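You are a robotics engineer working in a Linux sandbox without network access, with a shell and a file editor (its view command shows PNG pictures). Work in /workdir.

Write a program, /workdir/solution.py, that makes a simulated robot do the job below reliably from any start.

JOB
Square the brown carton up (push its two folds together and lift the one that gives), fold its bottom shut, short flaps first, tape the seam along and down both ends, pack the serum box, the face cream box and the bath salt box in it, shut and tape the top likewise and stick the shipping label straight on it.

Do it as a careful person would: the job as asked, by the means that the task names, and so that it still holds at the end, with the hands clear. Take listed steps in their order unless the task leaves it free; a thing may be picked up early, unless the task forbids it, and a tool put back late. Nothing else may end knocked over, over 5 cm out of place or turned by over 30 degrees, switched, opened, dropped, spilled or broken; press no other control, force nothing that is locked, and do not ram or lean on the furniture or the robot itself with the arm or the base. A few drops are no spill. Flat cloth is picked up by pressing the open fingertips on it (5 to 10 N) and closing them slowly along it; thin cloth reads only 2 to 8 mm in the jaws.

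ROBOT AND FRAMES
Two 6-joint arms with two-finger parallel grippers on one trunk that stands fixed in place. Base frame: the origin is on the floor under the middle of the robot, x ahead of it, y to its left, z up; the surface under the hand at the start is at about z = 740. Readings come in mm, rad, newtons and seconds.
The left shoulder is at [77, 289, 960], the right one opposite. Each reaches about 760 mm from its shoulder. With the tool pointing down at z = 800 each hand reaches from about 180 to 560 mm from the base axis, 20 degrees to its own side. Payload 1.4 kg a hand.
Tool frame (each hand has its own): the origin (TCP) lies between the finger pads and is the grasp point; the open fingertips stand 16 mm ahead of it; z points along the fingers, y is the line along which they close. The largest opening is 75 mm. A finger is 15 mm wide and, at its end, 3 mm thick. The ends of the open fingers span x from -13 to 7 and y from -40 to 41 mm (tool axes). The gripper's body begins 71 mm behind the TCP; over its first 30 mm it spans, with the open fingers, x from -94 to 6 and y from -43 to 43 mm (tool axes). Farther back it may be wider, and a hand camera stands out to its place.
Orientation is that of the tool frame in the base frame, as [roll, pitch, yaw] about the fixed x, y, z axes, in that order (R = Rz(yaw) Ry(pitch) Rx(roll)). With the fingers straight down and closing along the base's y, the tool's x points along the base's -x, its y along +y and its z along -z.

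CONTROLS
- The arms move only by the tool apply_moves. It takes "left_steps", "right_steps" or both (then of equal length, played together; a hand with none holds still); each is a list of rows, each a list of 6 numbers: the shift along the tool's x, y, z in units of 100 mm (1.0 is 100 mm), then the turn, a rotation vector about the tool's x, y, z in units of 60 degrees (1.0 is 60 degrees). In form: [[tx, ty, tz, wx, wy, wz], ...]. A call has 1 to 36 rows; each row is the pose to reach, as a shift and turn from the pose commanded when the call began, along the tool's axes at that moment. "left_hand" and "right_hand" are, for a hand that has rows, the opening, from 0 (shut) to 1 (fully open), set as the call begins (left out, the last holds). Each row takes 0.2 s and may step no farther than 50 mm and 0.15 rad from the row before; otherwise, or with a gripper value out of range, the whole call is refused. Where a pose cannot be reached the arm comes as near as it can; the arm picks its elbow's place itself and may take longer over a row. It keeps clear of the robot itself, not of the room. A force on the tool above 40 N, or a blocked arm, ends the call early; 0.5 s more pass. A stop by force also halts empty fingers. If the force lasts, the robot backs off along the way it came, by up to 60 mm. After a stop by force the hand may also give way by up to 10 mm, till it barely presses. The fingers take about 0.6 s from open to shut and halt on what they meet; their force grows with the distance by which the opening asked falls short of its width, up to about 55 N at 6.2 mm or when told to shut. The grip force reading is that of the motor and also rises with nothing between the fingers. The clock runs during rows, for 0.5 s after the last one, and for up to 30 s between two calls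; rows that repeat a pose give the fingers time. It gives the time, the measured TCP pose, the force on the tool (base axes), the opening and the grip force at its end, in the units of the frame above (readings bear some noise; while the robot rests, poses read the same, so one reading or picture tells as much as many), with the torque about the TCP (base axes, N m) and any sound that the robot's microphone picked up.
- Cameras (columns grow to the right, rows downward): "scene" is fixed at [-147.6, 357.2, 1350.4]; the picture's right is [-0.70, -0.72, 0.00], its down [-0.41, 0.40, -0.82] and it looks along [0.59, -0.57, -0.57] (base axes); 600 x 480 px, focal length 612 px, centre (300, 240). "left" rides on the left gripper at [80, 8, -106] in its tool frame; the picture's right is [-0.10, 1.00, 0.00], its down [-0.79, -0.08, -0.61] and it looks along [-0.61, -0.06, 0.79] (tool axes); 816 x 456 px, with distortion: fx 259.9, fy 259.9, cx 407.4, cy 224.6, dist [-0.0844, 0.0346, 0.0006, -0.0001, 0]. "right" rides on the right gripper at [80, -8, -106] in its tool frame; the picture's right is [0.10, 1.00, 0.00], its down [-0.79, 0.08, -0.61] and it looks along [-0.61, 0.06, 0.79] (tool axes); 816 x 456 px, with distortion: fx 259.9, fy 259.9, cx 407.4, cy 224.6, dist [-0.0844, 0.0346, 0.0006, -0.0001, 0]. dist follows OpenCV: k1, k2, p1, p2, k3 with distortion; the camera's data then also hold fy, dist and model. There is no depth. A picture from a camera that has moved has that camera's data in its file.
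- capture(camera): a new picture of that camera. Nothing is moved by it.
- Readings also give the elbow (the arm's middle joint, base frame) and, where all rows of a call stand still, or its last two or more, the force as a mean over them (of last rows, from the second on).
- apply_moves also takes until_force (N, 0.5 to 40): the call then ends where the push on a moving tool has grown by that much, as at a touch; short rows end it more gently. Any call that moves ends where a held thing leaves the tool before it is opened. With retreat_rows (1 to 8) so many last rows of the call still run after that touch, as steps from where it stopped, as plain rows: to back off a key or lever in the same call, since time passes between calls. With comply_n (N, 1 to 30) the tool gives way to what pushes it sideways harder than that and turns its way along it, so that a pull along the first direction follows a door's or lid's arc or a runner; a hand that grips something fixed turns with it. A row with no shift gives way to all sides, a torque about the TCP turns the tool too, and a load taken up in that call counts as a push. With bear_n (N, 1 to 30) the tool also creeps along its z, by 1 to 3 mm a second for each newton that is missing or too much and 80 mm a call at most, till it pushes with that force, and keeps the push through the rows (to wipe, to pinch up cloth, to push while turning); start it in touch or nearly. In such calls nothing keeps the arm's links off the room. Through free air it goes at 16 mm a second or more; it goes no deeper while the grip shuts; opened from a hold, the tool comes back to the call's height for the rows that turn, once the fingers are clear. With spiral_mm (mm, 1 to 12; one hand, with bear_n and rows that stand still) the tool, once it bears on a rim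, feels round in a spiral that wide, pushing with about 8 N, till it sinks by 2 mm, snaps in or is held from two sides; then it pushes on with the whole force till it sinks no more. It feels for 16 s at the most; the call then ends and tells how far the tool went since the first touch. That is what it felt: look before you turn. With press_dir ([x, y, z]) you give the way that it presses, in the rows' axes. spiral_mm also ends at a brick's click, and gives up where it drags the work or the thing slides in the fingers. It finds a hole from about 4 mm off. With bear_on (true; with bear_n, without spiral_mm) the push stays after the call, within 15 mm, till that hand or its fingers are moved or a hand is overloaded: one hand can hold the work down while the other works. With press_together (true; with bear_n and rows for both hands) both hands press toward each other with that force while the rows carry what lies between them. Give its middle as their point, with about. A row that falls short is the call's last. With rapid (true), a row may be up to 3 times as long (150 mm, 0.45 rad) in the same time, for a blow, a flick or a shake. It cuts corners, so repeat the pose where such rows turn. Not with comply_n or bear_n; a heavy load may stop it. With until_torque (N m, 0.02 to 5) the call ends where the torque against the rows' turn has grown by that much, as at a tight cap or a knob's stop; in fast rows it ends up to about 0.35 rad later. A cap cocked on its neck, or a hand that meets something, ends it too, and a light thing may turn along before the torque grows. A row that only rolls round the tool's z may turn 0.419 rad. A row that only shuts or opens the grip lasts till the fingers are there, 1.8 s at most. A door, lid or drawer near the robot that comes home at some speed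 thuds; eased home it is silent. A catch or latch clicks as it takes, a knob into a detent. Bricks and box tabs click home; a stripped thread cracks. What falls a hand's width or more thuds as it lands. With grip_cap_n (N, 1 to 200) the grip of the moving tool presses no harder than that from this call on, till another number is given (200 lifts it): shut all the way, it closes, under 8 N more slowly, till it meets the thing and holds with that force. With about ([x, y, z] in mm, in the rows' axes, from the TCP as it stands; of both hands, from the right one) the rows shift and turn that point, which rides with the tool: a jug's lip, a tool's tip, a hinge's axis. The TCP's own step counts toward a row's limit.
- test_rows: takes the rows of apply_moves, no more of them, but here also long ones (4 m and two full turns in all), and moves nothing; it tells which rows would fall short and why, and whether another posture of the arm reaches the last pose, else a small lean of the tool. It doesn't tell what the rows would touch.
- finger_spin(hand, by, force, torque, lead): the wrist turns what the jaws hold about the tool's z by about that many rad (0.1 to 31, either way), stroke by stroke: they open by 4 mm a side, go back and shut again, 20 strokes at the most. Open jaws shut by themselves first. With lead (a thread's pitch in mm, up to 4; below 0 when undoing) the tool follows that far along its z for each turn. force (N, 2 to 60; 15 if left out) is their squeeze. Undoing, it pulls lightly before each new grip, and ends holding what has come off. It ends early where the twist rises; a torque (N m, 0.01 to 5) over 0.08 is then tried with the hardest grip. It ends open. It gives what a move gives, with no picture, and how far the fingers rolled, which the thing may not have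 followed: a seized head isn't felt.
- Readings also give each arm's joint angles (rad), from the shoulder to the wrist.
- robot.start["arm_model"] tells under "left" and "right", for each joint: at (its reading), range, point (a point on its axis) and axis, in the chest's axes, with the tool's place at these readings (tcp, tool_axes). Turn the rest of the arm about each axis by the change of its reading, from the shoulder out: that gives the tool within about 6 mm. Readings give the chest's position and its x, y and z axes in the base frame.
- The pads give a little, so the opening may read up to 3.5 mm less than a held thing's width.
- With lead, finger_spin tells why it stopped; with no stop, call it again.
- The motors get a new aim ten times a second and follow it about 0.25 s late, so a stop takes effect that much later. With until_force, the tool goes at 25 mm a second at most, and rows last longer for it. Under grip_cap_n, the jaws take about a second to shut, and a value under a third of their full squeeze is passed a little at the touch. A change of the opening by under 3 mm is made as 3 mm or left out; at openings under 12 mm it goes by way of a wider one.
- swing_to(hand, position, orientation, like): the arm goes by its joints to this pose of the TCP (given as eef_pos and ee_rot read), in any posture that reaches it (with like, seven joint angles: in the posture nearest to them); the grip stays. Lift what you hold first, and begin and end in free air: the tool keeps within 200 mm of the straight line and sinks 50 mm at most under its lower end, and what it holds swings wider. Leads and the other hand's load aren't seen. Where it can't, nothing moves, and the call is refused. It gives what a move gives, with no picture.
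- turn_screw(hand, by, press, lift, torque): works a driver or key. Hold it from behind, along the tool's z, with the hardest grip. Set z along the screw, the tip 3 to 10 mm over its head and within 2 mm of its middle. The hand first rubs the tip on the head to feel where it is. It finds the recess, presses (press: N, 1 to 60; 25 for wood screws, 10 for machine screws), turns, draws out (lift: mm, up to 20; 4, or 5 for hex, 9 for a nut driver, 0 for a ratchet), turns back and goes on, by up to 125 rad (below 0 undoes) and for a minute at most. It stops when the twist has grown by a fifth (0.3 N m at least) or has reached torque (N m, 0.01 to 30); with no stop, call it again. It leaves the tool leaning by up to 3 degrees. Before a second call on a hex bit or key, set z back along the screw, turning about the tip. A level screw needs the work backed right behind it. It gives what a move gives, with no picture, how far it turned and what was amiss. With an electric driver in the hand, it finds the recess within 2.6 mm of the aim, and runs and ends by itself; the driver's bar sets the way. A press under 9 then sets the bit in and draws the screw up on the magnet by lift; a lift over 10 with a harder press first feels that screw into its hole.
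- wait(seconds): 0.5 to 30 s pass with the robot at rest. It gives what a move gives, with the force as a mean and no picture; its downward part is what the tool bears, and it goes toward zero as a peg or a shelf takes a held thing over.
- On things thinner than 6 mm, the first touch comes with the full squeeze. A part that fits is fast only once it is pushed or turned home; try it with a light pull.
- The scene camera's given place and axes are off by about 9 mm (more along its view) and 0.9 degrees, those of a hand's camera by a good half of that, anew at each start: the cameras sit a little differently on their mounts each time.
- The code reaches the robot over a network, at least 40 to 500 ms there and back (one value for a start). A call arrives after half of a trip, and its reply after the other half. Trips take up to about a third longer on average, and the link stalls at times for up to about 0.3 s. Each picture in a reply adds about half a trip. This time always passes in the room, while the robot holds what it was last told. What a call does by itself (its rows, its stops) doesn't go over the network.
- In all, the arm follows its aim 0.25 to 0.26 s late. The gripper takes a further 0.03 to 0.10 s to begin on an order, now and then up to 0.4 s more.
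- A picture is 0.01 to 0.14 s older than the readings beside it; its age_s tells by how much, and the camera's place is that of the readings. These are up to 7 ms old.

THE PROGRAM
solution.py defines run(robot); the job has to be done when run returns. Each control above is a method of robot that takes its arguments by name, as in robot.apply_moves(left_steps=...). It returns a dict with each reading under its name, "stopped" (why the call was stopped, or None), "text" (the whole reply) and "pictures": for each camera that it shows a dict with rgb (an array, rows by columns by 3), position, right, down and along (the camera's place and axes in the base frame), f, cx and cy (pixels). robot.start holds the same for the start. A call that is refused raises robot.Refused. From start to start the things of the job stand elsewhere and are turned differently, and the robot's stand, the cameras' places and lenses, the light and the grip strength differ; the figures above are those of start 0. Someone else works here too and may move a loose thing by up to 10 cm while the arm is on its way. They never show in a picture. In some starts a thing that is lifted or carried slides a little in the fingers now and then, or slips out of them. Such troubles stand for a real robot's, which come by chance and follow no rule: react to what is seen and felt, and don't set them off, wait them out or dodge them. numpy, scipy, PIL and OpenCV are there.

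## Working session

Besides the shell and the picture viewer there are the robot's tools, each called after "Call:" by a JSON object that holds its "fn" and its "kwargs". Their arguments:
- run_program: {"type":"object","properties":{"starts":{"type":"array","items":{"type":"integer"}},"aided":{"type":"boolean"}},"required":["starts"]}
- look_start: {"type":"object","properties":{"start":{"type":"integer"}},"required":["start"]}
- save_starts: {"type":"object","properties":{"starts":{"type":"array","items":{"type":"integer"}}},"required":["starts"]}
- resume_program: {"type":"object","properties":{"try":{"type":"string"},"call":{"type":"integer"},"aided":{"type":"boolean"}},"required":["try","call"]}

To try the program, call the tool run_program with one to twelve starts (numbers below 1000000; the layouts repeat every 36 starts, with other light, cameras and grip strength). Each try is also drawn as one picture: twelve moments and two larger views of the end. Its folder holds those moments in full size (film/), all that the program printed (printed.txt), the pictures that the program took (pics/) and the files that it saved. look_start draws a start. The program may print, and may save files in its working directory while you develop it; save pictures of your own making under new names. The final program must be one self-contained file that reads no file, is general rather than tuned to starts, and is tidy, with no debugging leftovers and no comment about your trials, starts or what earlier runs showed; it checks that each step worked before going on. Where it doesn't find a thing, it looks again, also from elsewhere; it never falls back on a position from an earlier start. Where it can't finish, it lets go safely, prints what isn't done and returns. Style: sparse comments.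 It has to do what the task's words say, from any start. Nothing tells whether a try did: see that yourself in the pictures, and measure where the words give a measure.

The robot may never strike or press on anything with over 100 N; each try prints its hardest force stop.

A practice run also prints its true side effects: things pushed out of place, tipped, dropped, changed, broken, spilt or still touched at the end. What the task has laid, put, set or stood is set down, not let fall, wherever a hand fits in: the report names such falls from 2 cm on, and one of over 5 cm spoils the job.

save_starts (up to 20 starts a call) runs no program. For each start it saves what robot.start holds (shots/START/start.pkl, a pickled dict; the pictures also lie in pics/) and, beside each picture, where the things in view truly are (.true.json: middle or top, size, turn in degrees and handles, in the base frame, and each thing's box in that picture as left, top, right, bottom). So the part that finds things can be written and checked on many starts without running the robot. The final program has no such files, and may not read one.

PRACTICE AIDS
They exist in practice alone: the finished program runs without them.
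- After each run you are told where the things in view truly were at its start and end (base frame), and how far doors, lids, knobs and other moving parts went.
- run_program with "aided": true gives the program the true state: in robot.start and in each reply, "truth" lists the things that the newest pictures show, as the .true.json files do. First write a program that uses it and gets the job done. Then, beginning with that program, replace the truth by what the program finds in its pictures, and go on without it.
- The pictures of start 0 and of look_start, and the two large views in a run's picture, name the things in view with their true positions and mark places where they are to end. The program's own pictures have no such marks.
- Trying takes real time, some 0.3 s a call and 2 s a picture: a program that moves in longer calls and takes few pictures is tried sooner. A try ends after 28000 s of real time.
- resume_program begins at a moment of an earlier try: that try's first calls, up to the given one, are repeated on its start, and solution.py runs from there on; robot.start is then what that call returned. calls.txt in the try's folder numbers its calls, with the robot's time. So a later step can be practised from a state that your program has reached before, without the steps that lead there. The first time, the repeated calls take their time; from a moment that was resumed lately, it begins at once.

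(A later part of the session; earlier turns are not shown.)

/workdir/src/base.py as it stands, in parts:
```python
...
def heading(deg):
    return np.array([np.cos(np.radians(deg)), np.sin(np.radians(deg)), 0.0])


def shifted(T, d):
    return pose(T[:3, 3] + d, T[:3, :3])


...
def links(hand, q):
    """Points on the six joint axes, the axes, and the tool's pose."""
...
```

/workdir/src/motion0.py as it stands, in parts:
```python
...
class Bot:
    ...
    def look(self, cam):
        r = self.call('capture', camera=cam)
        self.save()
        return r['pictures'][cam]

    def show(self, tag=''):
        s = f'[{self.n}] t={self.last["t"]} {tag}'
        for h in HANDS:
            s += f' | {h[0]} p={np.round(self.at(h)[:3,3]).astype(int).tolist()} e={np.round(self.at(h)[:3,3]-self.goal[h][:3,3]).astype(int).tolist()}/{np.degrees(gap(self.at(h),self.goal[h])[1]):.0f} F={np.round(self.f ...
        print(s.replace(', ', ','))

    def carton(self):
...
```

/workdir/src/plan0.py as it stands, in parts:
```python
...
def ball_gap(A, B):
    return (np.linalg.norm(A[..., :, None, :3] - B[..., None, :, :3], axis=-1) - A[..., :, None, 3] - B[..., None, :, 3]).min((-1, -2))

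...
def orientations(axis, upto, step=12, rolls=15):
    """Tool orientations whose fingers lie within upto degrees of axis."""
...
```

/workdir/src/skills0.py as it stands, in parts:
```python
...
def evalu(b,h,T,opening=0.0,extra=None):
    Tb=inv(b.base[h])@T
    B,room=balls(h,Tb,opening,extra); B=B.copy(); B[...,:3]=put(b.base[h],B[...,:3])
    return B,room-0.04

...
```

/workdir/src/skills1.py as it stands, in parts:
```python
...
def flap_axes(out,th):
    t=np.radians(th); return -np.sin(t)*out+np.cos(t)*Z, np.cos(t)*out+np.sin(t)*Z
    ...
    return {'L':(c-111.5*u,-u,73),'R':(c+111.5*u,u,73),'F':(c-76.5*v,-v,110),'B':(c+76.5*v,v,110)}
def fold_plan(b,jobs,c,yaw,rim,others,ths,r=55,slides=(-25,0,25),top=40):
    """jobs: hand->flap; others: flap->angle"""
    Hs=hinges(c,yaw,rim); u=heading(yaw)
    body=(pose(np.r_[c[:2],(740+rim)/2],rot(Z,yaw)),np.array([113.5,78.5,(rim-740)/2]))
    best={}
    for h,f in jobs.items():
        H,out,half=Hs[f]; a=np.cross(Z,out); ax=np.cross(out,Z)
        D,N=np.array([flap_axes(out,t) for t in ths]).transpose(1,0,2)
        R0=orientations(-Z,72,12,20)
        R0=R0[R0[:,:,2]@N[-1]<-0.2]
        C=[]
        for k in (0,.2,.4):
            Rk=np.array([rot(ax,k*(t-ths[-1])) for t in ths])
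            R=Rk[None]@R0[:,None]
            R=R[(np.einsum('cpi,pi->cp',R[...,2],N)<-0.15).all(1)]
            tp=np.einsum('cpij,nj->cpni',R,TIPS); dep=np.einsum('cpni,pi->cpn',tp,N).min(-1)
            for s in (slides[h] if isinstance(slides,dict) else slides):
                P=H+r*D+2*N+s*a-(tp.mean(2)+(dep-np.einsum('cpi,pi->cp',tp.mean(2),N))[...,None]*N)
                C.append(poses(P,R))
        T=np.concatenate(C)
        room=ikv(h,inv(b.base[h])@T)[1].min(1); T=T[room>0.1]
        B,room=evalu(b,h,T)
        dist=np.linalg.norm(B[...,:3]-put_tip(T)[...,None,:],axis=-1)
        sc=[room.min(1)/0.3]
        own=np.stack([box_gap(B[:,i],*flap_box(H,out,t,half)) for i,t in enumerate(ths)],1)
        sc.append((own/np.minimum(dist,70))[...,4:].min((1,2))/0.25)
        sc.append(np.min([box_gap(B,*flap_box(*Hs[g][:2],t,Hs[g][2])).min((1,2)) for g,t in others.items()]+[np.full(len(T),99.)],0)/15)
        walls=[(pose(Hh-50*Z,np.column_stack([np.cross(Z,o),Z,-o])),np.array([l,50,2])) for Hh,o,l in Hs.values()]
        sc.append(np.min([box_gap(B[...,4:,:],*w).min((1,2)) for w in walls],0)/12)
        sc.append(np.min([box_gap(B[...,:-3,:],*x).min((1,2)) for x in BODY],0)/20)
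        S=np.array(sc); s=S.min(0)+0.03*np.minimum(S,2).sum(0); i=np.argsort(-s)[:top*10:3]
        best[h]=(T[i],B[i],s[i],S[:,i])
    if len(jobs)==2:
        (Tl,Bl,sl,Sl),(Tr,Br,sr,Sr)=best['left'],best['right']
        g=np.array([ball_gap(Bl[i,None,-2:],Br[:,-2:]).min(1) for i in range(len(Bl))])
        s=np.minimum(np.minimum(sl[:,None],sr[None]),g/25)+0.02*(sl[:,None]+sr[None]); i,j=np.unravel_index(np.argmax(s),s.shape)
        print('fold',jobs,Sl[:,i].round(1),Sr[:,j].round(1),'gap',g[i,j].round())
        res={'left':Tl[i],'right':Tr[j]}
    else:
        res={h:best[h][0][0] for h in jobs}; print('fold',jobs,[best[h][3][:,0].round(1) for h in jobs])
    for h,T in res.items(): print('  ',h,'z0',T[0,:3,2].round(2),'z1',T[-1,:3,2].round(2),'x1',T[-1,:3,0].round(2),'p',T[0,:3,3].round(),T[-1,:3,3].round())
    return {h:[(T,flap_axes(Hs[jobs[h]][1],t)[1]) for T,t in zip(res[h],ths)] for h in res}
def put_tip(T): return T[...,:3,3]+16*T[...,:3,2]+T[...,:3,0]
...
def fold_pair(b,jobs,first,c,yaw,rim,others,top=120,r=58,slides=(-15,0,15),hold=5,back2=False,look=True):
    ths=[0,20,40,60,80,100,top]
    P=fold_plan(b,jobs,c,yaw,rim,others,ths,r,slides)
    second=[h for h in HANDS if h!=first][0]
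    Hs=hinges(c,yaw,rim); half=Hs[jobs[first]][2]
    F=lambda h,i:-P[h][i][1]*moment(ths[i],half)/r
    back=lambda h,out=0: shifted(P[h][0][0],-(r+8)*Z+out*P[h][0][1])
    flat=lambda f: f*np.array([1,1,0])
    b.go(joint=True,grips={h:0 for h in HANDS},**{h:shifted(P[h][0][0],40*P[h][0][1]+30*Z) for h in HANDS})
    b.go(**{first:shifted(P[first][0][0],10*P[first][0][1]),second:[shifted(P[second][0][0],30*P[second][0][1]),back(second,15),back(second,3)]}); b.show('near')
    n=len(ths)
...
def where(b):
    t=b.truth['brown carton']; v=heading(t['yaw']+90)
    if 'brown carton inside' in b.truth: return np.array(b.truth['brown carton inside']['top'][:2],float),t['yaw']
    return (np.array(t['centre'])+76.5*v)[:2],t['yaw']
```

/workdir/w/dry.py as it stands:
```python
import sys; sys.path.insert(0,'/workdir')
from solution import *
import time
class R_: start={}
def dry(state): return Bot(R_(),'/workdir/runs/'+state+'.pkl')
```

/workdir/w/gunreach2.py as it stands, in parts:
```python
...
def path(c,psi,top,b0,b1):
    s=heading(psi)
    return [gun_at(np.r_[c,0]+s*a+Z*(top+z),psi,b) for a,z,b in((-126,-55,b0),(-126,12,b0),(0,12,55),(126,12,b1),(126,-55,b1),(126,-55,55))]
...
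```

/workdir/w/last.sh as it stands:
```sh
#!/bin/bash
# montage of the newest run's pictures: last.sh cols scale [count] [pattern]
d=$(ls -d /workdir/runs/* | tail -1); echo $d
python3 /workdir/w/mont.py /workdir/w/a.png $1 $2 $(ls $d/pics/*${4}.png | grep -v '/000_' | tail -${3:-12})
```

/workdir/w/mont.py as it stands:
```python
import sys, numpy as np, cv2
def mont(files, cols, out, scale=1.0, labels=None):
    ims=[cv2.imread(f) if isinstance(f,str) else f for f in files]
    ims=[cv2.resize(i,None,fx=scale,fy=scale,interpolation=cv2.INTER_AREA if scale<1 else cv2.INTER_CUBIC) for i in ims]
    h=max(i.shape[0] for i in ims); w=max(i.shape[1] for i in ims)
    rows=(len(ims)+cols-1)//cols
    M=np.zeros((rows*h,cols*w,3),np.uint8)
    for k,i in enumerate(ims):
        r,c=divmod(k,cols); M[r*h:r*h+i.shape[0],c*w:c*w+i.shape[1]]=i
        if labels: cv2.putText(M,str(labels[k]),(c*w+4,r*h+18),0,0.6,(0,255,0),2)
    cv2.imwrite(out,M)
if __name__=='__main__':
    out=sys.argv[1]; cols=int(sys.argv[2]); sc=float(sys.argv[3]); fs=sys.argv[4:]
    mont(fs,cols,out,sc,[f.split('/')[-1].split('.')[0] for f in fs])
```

View /workdir/w/a.png

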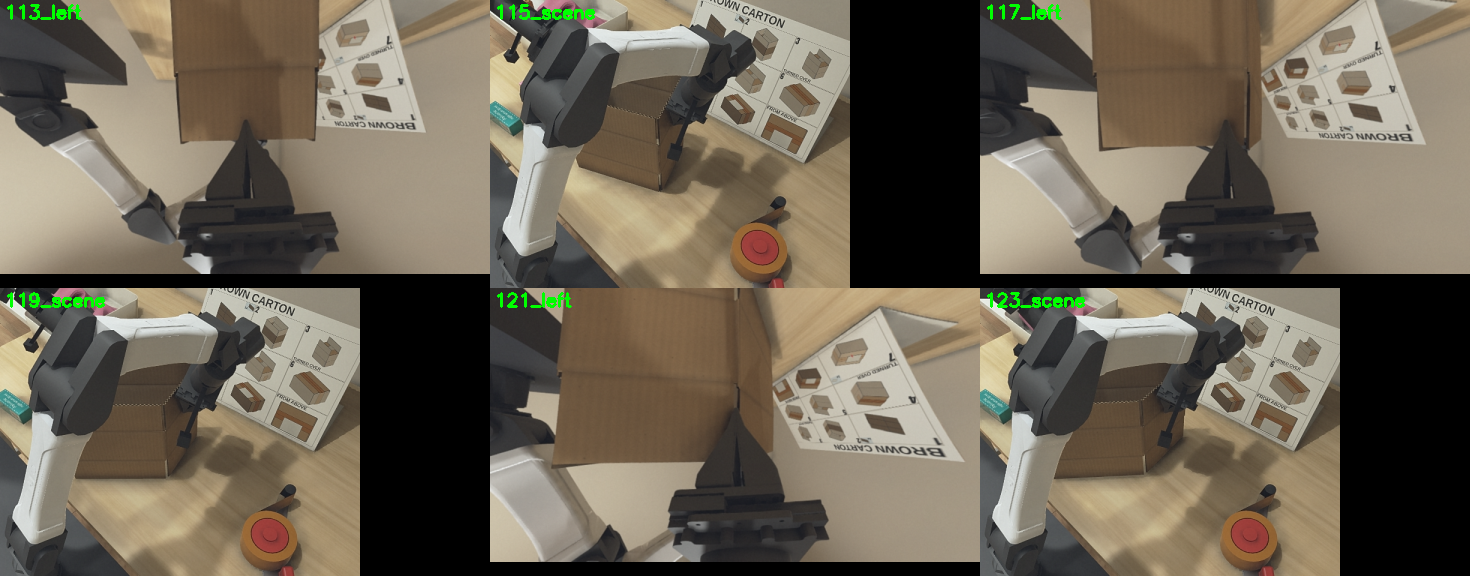

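```bash
cd /workdir
python3 - <<'E'
s=open('/workdir/src/skills1.py').read()
s=s.replace("def fold_plan(b,jobs,c,yaw,rim,others,ths,r=55,slides=(-25,0,25),top=40):","def fold_plan(b,jobs,c,yaw,rim,others,ths,r=55,slides=(-25,0,25),top=40,inner=False):")
s=s.replace("""        R0=orientations(-Z,72,12,20)
        R0=R0[R0[:,:,2]@N[-1]<-0.2]""","""        if inner: N=-N
        R0=orientations(-Z,72,12,20)
        R0=R0[R0[:,:,2]@N[-1]<-0.2]""")
s=s.replace("return {h:[(T,flap_axes(Hs[jobs[h]][1],t)[1]) for T,t in zip(res[h],ths)] for h in res}","return {h:[(T,flap_axes(Hs[jobs[h]][1],t)[1]*(-1 if inner else 1)) for T,t in zip(res[h],ths)] for h in res}")
s=s.replace("P=H+r*D+2*N+s*a","P=H+np.reshape(r,(-1,1))*D+2*N+s*a")
s=s.replace("P=fold_plan(b,jobs,c,yaw,rim,others,ths,r,slides)","P=fold_plan(b,jobs,c,yaw,rim,others,ths,np.interp(ths,[60,120],[r,r-8]),slides)")
open('/workdir/src/skills1.py','w').write(s)
E
cat > solution.py <<'E'
import sys; sys.path.insert(0,'/workdir/src')
from skills1 import *
def run(robot):
    b=Bot(robot,'/workdir/runs/035_start19/state72.pkl')
    c,yaw=(419,-138),-65; u,v=heading(yaw),heading(yaw+90)
    P=fold_plan(b,{'left':'F'},c,yaw,916,{'L':0,'R':0,'B':0},[0,-22],58,(-70,-50,50,70),inner=True)['left']
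    T0=shifted(P[0][0],12*P[0][1]); G=b.aim('right')
    b.go(joint=True,left=shifted(T0,35*Z)); b.go(left=T0,right=G,grips={'right':0.25},hold=1); b.show('in')
    b.go(n=6,hold=4,left=(P[1][0],-2*v),right=(shifted(G,27*v-4*Z),2*v)); b.show('spread'); b.look('left'); b.carton()
    b.go(n=3,left=[T0,shifted(T0,35*Z)],right=[shifted(G,8*v),shifted(G,12*v+25*Z+20*u)],grips={'right':0.5}); b.look('scene'); b.carton()
    c,yaw=where(b)
    b.go(right=shifted(b.aim('right'),np.array([0,-70,0.])),left=shifted(b.aim('left'),np.array([0,50,0.])))
    fold_pair(b,{'left':'L','right':'R'},'right',c,yaw,916,{'F':-8,'B':-8},back2=True,hold=15,top=126,r=56,slides=(0,)); b.look('scene'); b.carton()
E
cat > /tmp/d.py <<'E'
exec(open('/workdir/w/dry.py').read()); b=dry('035_start19/state72')
c,yaw=(419,-138),-65
P=fold_plan(b,{'left':'F'},c,yaw,916,{'L':0,'R':0,'B':0},[0,-22],58,(-70,-50,50,70),inner=True)['left']
print(ball_gap(evalu(b,'left',P[0][0])[0],evalu(b,'right',b.aim('right'))[0]))
print(b.aim('right').round(2))
E
python3 /tmp/d.py
```

```text
fold {'left': 'F'} [array([1.8, 1.6, 1.6, 6.1, 8.5])]
   left z0 [-0.11 -0.64 -0.76] z1 [ 0.   -0.59 -0.81] x1 [ 0.36  0.76 -0.55] p [ 336. -113.  987.] [ 313. -123.  985.]
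4.1256030544618625
[[ 3.8000e-01 -9.0000e-01  2.0000e-01  4.8590e+02]
 [-8.9000e-01 -4.2000e-01 -1.9000e-01 -1.3116e+02]
 [ 2.6000e-01 -1.0000e-01 -9.6000e-01  9.8050e+02]
 [ 0.0000e+00  0.0000e+00  0.0000e+00  1.0000e+00]]
```

```bash
cd /workdir; python3 - <<'E'
s=open('/workdir/src/skills1.py').read()
s=s.replace("top=40,inner=False):","top=40,inner=False,avoid=None):")
s=s.replace("        S=np.array(sc); s=S.min(0)","        if avoid is not None: sc.append(ball_gap(B[:,0],avoid)/25)\n        S=np.array(sc); s=S.min(0)")
open('/workdir/src/skills1.py','w').write(s)
s=open('/workdir/solution.py').read()
s=s.replace("inner=True)","inner=True,avoid=evalu(b,'right',b.aim('right'))[0])")
open('/workdir/solution.py','w').write(s)
E
```

```text
(no output)
```

Call:
{"fn": "resume_program", "kwargs": {"try": "035_start19", "call": 72, "aided": true}}

```text
start 19: the program ran to its end; ended at 170 s after 17 calls; force stops 0; side effects: none; picture: runs/041_start19/film.png
truly, at the start (base frame, mm): brown carton middle [385.0, -148.0, 742.0], turned -75.0 degrees; serum box middle [257.0, 189.0, 759.0], turned 96.0 degrees; brown carton inside top [342.0, -159.0, 818.0], turned -75.0 degrees; face cream box middle [382.0, 232.0, 760.0], turned -85.0 degrees; bath salt box middle [360.0, 64.0, 756.0], turned 33.0 degrees; shipping label middle [539.0, 130.0, 815.0], turned -88.0 degrees; brown carton left bottom flap middle [294.0, -136.0, 748.0], turned to 0.0 degrees (shut 90.0, open 0.0); brown carton front bottom flap middle [299.0, -171.0, 742.0], turned to 0.0 degrees (shut 90.0, open 0.0); brown carton left wall middle [375.0, -114.0, 748.0], turned to 2.0 degrees (shut 90.0, open 0.0); brown carton left top flap middle [457.0, -91.0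, 748.0], turned to 0.0 degrees (shut 90.0, open 0.0); brown carton back bottom flap middle [339.0, -316.0, 751.0], turned to 0.0 degrees (shut 90.0, open 0.0); brown carton front top flap middle [470.0, -124.0, 742.0], turned to 0.0 degrees (shut 90.0, open 0.0); brown carton back wall middle [424.0, -292.0, 751.0], turned to 178.0 degrees (shut 90.0, open 0.0); brown carton right bottom flap middle [352.0, -348.0, 744.0], turned to -0.0 degrees (shut 90.0, open 0.0); brown carton back top flap middle [510.0, -269.0, 751.0], turned to 0.0 degrees (shut 90.0, open 0.0); red tape gun middle [435.0, -466.0, 769.0], turned 4.0 degrees
truly, at the end (base frame, mm): brown carton middle [391.0, -200.0, 866.0], turned -102.0 degrees; bath salt box middle [360.0, 64.0, 756.0], turned 33.0 degrees; shipping label middle [539.0, 130.0, 815.0], turned -88.0 degrees; brown carton back bottom flap middle [541.0, -239.0, 955.0], turned to -1.7 degrees (shut 90.0, open 0.0); brown carton right bottom flap middle [442.0, -330.0, 951.0], turned to -1.3 degrees (shut 90.0, open 0.0); brown carton back wall middle [539.0, -239.0, 866.0], turned to 92.9 degrees (shut 90.0, open 0.0); brown carton front bottom flap middle [391.0, -200.0, 955.0], turned to 1.1 degrees (shut 90.0, open 0.0); brown carton right wall middle [442.0, -329.0, 866.0], turned to 87.1 degrees (shut 90.0, open 0.0); brown carton left bottom flap middle [488.0, -110.0, 951.0], turned to 0.2 degrees (shut 90.0, open 0.0); brown carton left wall middle [488.0, -110.0, 866.0], turned to 87.1 degrees (shut 90.0, open 0.0); brown carton back top flap middle [539.0, -239.0, 778.0], turned to 1.2 degrees (shut 90.0, open 0.0); brown carton right top flap middle [442.0, -329.0, 782.0], turned to -0.0 degrees (shut 90.0, open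 0.0); brown carton front top flap middle [390.0, -200.0, 778.0], turned to -1.5 degrees (shut 90.0, open 0.0); brown carton left top flap middle [488.0, -111.0, 782.0], turned to 1.3 degrees (shut 90.0, open 0.0); carton leaflet middle [768.0, -244.0, 873.0], turned -82.0 degrees; red tape gun middle [402.0, -561.0, 769.0], turned 45.0 degrees
truly, parts that move: brown carton left bottom flap turns from 90 (shut) to 0 (open) degrees: 0 at the start, 0 to 0.2 on the way, 0.2 at the end; brown carton front bottom flap turns from 90 (shut) to 0 (open) degrees: 0 at the start, 0 to 1.2 on the way, 1.1 at the end; brown carton left wall turns from 90 (shut) to 0 (open) degrees: 2 at the start, 2 to 91.9 on the way, 87.1 at the end; brown carton left top flap turns from 90 (shut) to 0 (open) degrees: 0 at the start, 0 to 1.3 on the way, 1.3 at the end; brown carton back bottom flap turns from 90 (shut) to 0 (open) degrees: 0 at the start, -4.5 to 14.9 on the way, -1.7 at the end; brown carton front top flap turns from 90 (shut) to 0 (open) degrees: 0 at the start, -1.5 to 1.8 on the way, -1.5 at the end; brown carton back wall turns from 90 (shut) to 0 (open) degrees: 178 at the start, 88.1 to 178 on the way, 92.9 at the end; brown carton right bottom flap turns from 90 (shut) to 0 (open) degrees: -0 at the start, -1.3 to -0 on the way, -1.3 at the end
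 rad)']
   # 74 None ['left hand out of reach, approached as far as the arm can: row 1 (row 1: the arm would meet the other arm; short by 14.0 mm and 0.087 rad)']
[74] t=136.2 in | l p=[375,9,980] e=[0,0,0]/0 F=[-1,2,-1] W=[-1,0,1] o=0.0 | r p=[489,-128,985] e=[0,0,0]/0 F=[-1,0,2] W=[-1,0,2] o=18.9
   # 75 None ['left hand out of reach, approached as far as the arm can: row 1 (row 1: the arm would meet the other arm; short by 19.0 mm and 0.087 rad)']
[75] t=137.4 spread | l p=[375,9,980] e=[0,0,0]/0 F=[-2,1,0] W=[-1,0,1] o=0.0 | r p=[495,-125,971] e=[0,0,0]/0 F=[0,0,0] W=[0,0,1] o=18.9
     carton [349.0, -170.0, 866.0] yaw -65.0 tilt 90 bbf=2 btf=-0 bw=90 fbf=1 lbf=-0 ltf=1 lw=90 rbf=-0 rtf=-0 rw=90 
   ! out of reach right 5 -0.001 [ 0.55  0.74  0.77  1.5   1.86 -1.51]
   # 77 None ['left hand out of reach, approached as far as the arm can: row 1 (row 1: the arm would meet the other arm; short by 14.0 mm and 0.087 rad)']
     carton [349.0, -170.0, 866.0] yaw -65.0 tilt 90 bbf=2 btf=-0 bw=90 fbf=1 ftf=2 lbf=-0 ltf=1 lw=90 rbf=-0 rtf=-0 rw=90 
fold {'left': 'L', 'right': 'R'} [1.5 0.8 1.8 1.  3.8] [ 1.2  1.6  1.1  2.1 11.6] gap 32.0
   left z0 [ 0.57 -0.81 -0.08] z1 [ 0.4  -0.43 -0.81] x1 [-0.69  0.44 -0.57] p [362. -22. 974.] [385. -70. 908.]
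   right z0 [ 0.2   0.35 -0.91] z1 [ 0.2   0.35 -0.91] x1 [-0.23 -0.89 -0.39] p [ 466. -251.  987.] [ 445. -205.  908.]
[81] t=148.8 near | l p=[366,-21,907] e=[5,-2,-3]/1 F=[-2,2,0] W=[-3,6,1] o=0.0 | r p=[470,-259,985] e=[-1,1,-2]/1 F=[4,-1,2] W=[0,-1,1] o=0.0
[82] t=155.5 first | l p=[366,-26,907] e=[4,-4,-3]/0 F=[0,0,-1] W=[-4,8,2] o=0.0 | r p=[444,-215,904] e=[-1,-10,-5]/1 F=[0,1,2] W=[1,-1,-1] o=0.0
     carton [327.0, -183.0, 871.0] yaw -82.0 tilt 92 bbf=0 btf=-0 bw=97 fbf=1 ftf=1 lbf=-0 ltf=1 lw=83 rbf=-0 rtf=-0 rw=83 
[85] t=165.8 second | l p=[373,-50,881] e=[-12,20,-27]/7 F=[-3,4,-1] W=[0,1,2] o=0.0 | r p=[465,-249,922] e=[-1,1,-1]/1 F=[0,0,0] W=[0,-1,1] o=0.0
     carton [391.0, -200.0, 866.0] yaw -102.0 tilt 90 bbf=-2 btf=1 bw=93 fbf=1 ftf=-2 lbf=0 ltf=1 lw=87 rbf=-1 rtf=-0 rw=87 
[87] t=169.2 off | l p=[378,-55,989] e=[1,-1,1]/0 F=[3,-3,0] W=[0,0,0] o=0.0 | r p=[466,-249,923] e=[0,1,0]/1 F=[1,0,0] W=[0,-1,0] o=0.0
     carton [391.0, -200.0, 866.0] yaw -102.0 tilt 90 bbf=-2 btf=1 bw=93 fbf=1 ftf=-2 lbf=0 ltf=1 lw=87 rbf=-1 rtf=-0 rw=87 
     carton [391.0, -200.0, 866.0] yaw -102.0 tilt 90 bbf=-2 btf=1 bw=93 fbf=1 ftf=-2 lbf=0 ltf=1 lw=87 rbf=-1 rtf=-0 rw=87 gun [402.0, -561.0, 769.0] yaw 45.0 tilt 0
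```

```bash
cd /workdir; bash w/last.sh 3 0.6
```

```text
/workdir/runs/041_start19
```

View /workdir/w/a.png

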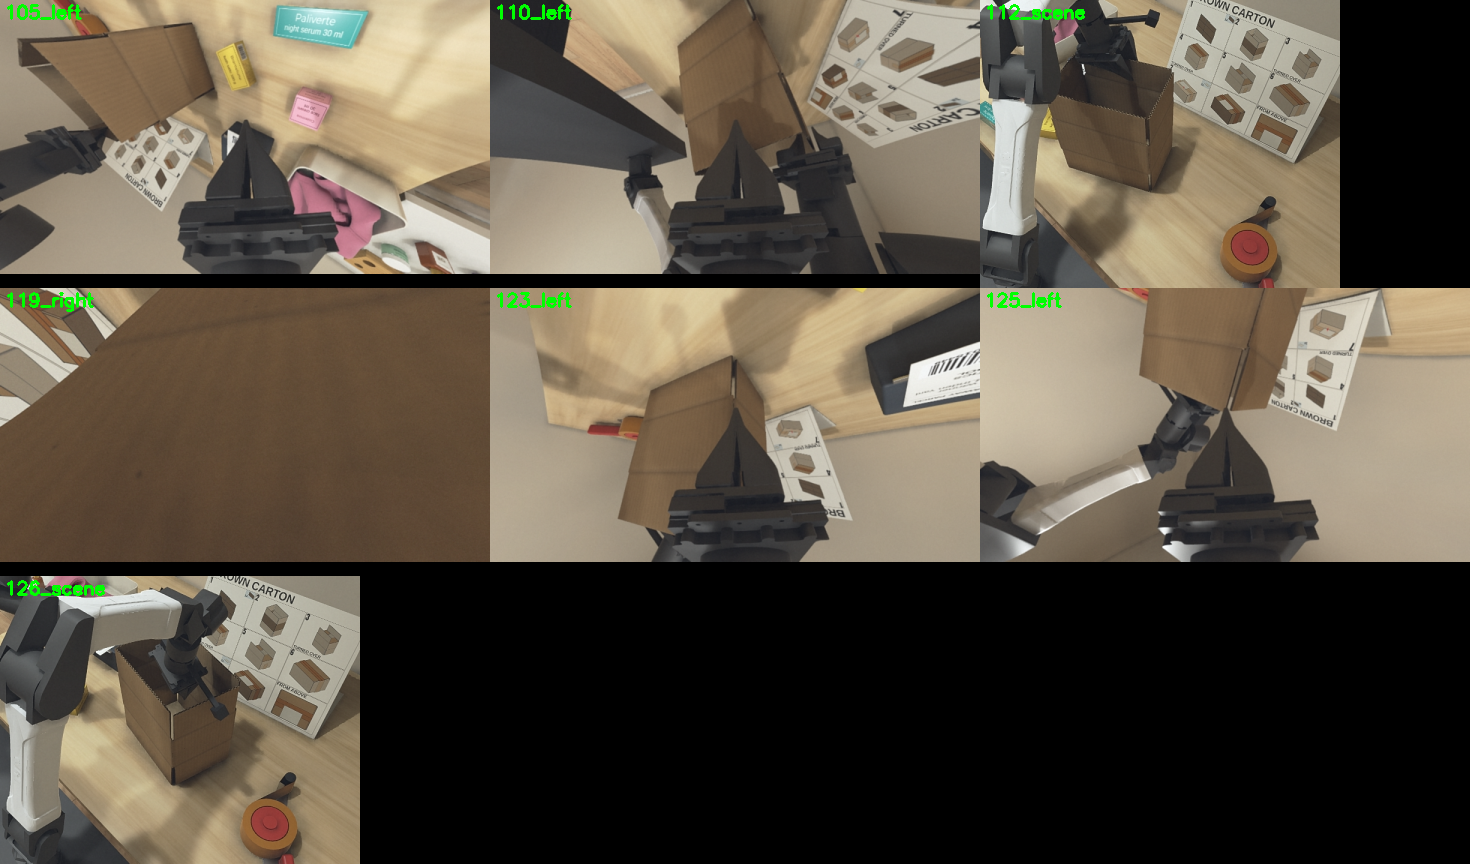

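```bash
cd /workdir; head -8 runs/041_start19/printed.txt | cut -c1-600; cat > /tmp/d.py <<'E'
exec(open('/workdir/w/dry.py').read()); b=dry('041_start19/state74')
for h in HANDS: print(b.at(h).round(2), links(h,b.q[h])[0].round())
A,B=[evalu(b,h,b.at(h))[0] for h in HANDS]
D=np.linalg.norm(A[:,None,:3]-B[None,:,:3],axis=-1)-A[:,None,3]-B[None,:,3]; i,j=np.unravel_index(D.argmin(),D.shape); print(D.min(),i,j,A[i],B[j],len(A))
E
python3 /tmp/d.py; ls runs/041_start19/film
```

```text
fold {'left': 'F'} [array([2.1, 1.3, 1.4, 6.1, 7.1, 1.3])]
   left z0 [ 0.1  -0.6  -0.79] z1 [ 0.21 -0.55 -0.81] x1 [ 0.81  0.56 -0.16] p [ 334. -112.  987.] [ 311. -123.  986.]
   # 73 None ['left hand out of reach, approached as far as the arm can: row 15 (row 15: the arm would meet the other arm; short by 21.0 mm and 0.14 rad)']
   # 74 None ['left hand out of reach, approached as far as the arm can: row 1 (row 1: the arm would meet the other arm; short by 14.0 mm and 0.087 rad)']
[74] t=136.2 in | l p=[375,9,980] e=[0,0,0]/0 F=[-1,2,-1] W=[-1,0,1] o=0.0 | r p=[489,-128,985] e=[0,0,0]/0 F=[-1,0,2] W=[-1,0,2] o=18.9
   # 75 None ['left hand out of reach, approached as far as the arm can: row 1 (row 1: the arm would meet the other arm; short by 19.0 mm and 0.087 rad)']
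[75] t=137.4 spread | l p=[375,9,980] e=[0,0,0]/0 F=[-2,1,0] W=[-1,0,1] o=0.0 | r p=[495,-125,971] e=[0,0,0]/0 F=[0,0,0] W=[0,0,1] o=18.9
     carton [349.0, -170.0, 866.0] yaw -65.0 tilt 90 bbf=2 btf=-0 bw=90 fbf=1 lbf=-0 ltf=1 lw=90 rbf=-0 rtf=-0 rw=90 
[[ 1.2000e-01  9.8000e-01  1.3000e-01  3.7491e+02]
 [ 8.4000e-01 -4.0000e-02 -5.4000e-01  9.3300e+00]
 [-5.3000e-01  1.7000e-01 -8.3000e-01  9.8022e+02]
 [ 0.0000e+00  0.0000e+00  0.0000e+00  1.0000e+00]] [[  60.  300.  960.]
 [  76.  287.  960.]
 [ 127.  246. 1216.]
 [ 323.   87. 1208.]
 [ 349.   65. 1143.]
 [ 349.   65. 1143.]]
[[ 3.8000e-01 -9.0000e-01  2.3000e-01  4.8915e+02]
 [-8.9000e-01 -4.2000e-01 -1.7000e-01 -1.2819e+02]
 [ 2.5000e-01 -1.4000e-01 -9.6000e-01  9.8479e+02]
 [ 0.0000e+00  0.0000e+00  0.0000e+00  1.0000e+00]] [[  60. -300.  960.]
 [  77. -289.  960.]
 [ 208. -199. 1170.]
 [ 414.  -58. 1210.]
 [ 423.  -52. 1136.]
 [ 423.  -52. 1136.]]
14.878702823251018 30 32 [ 386.02940786  -13.48395468 1098.55764924   15.        ] [ 435.10834444  -60.07330934 1132.88355138   46.        ] 41
00_109s.png
01_117s.png
02_123s.png
03_130s.png
04_137s.png
05_139s.png
06_139s.png
07_147s.png
08_156s.png
09_166s.png
10_170s.png
11_170s.png
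```

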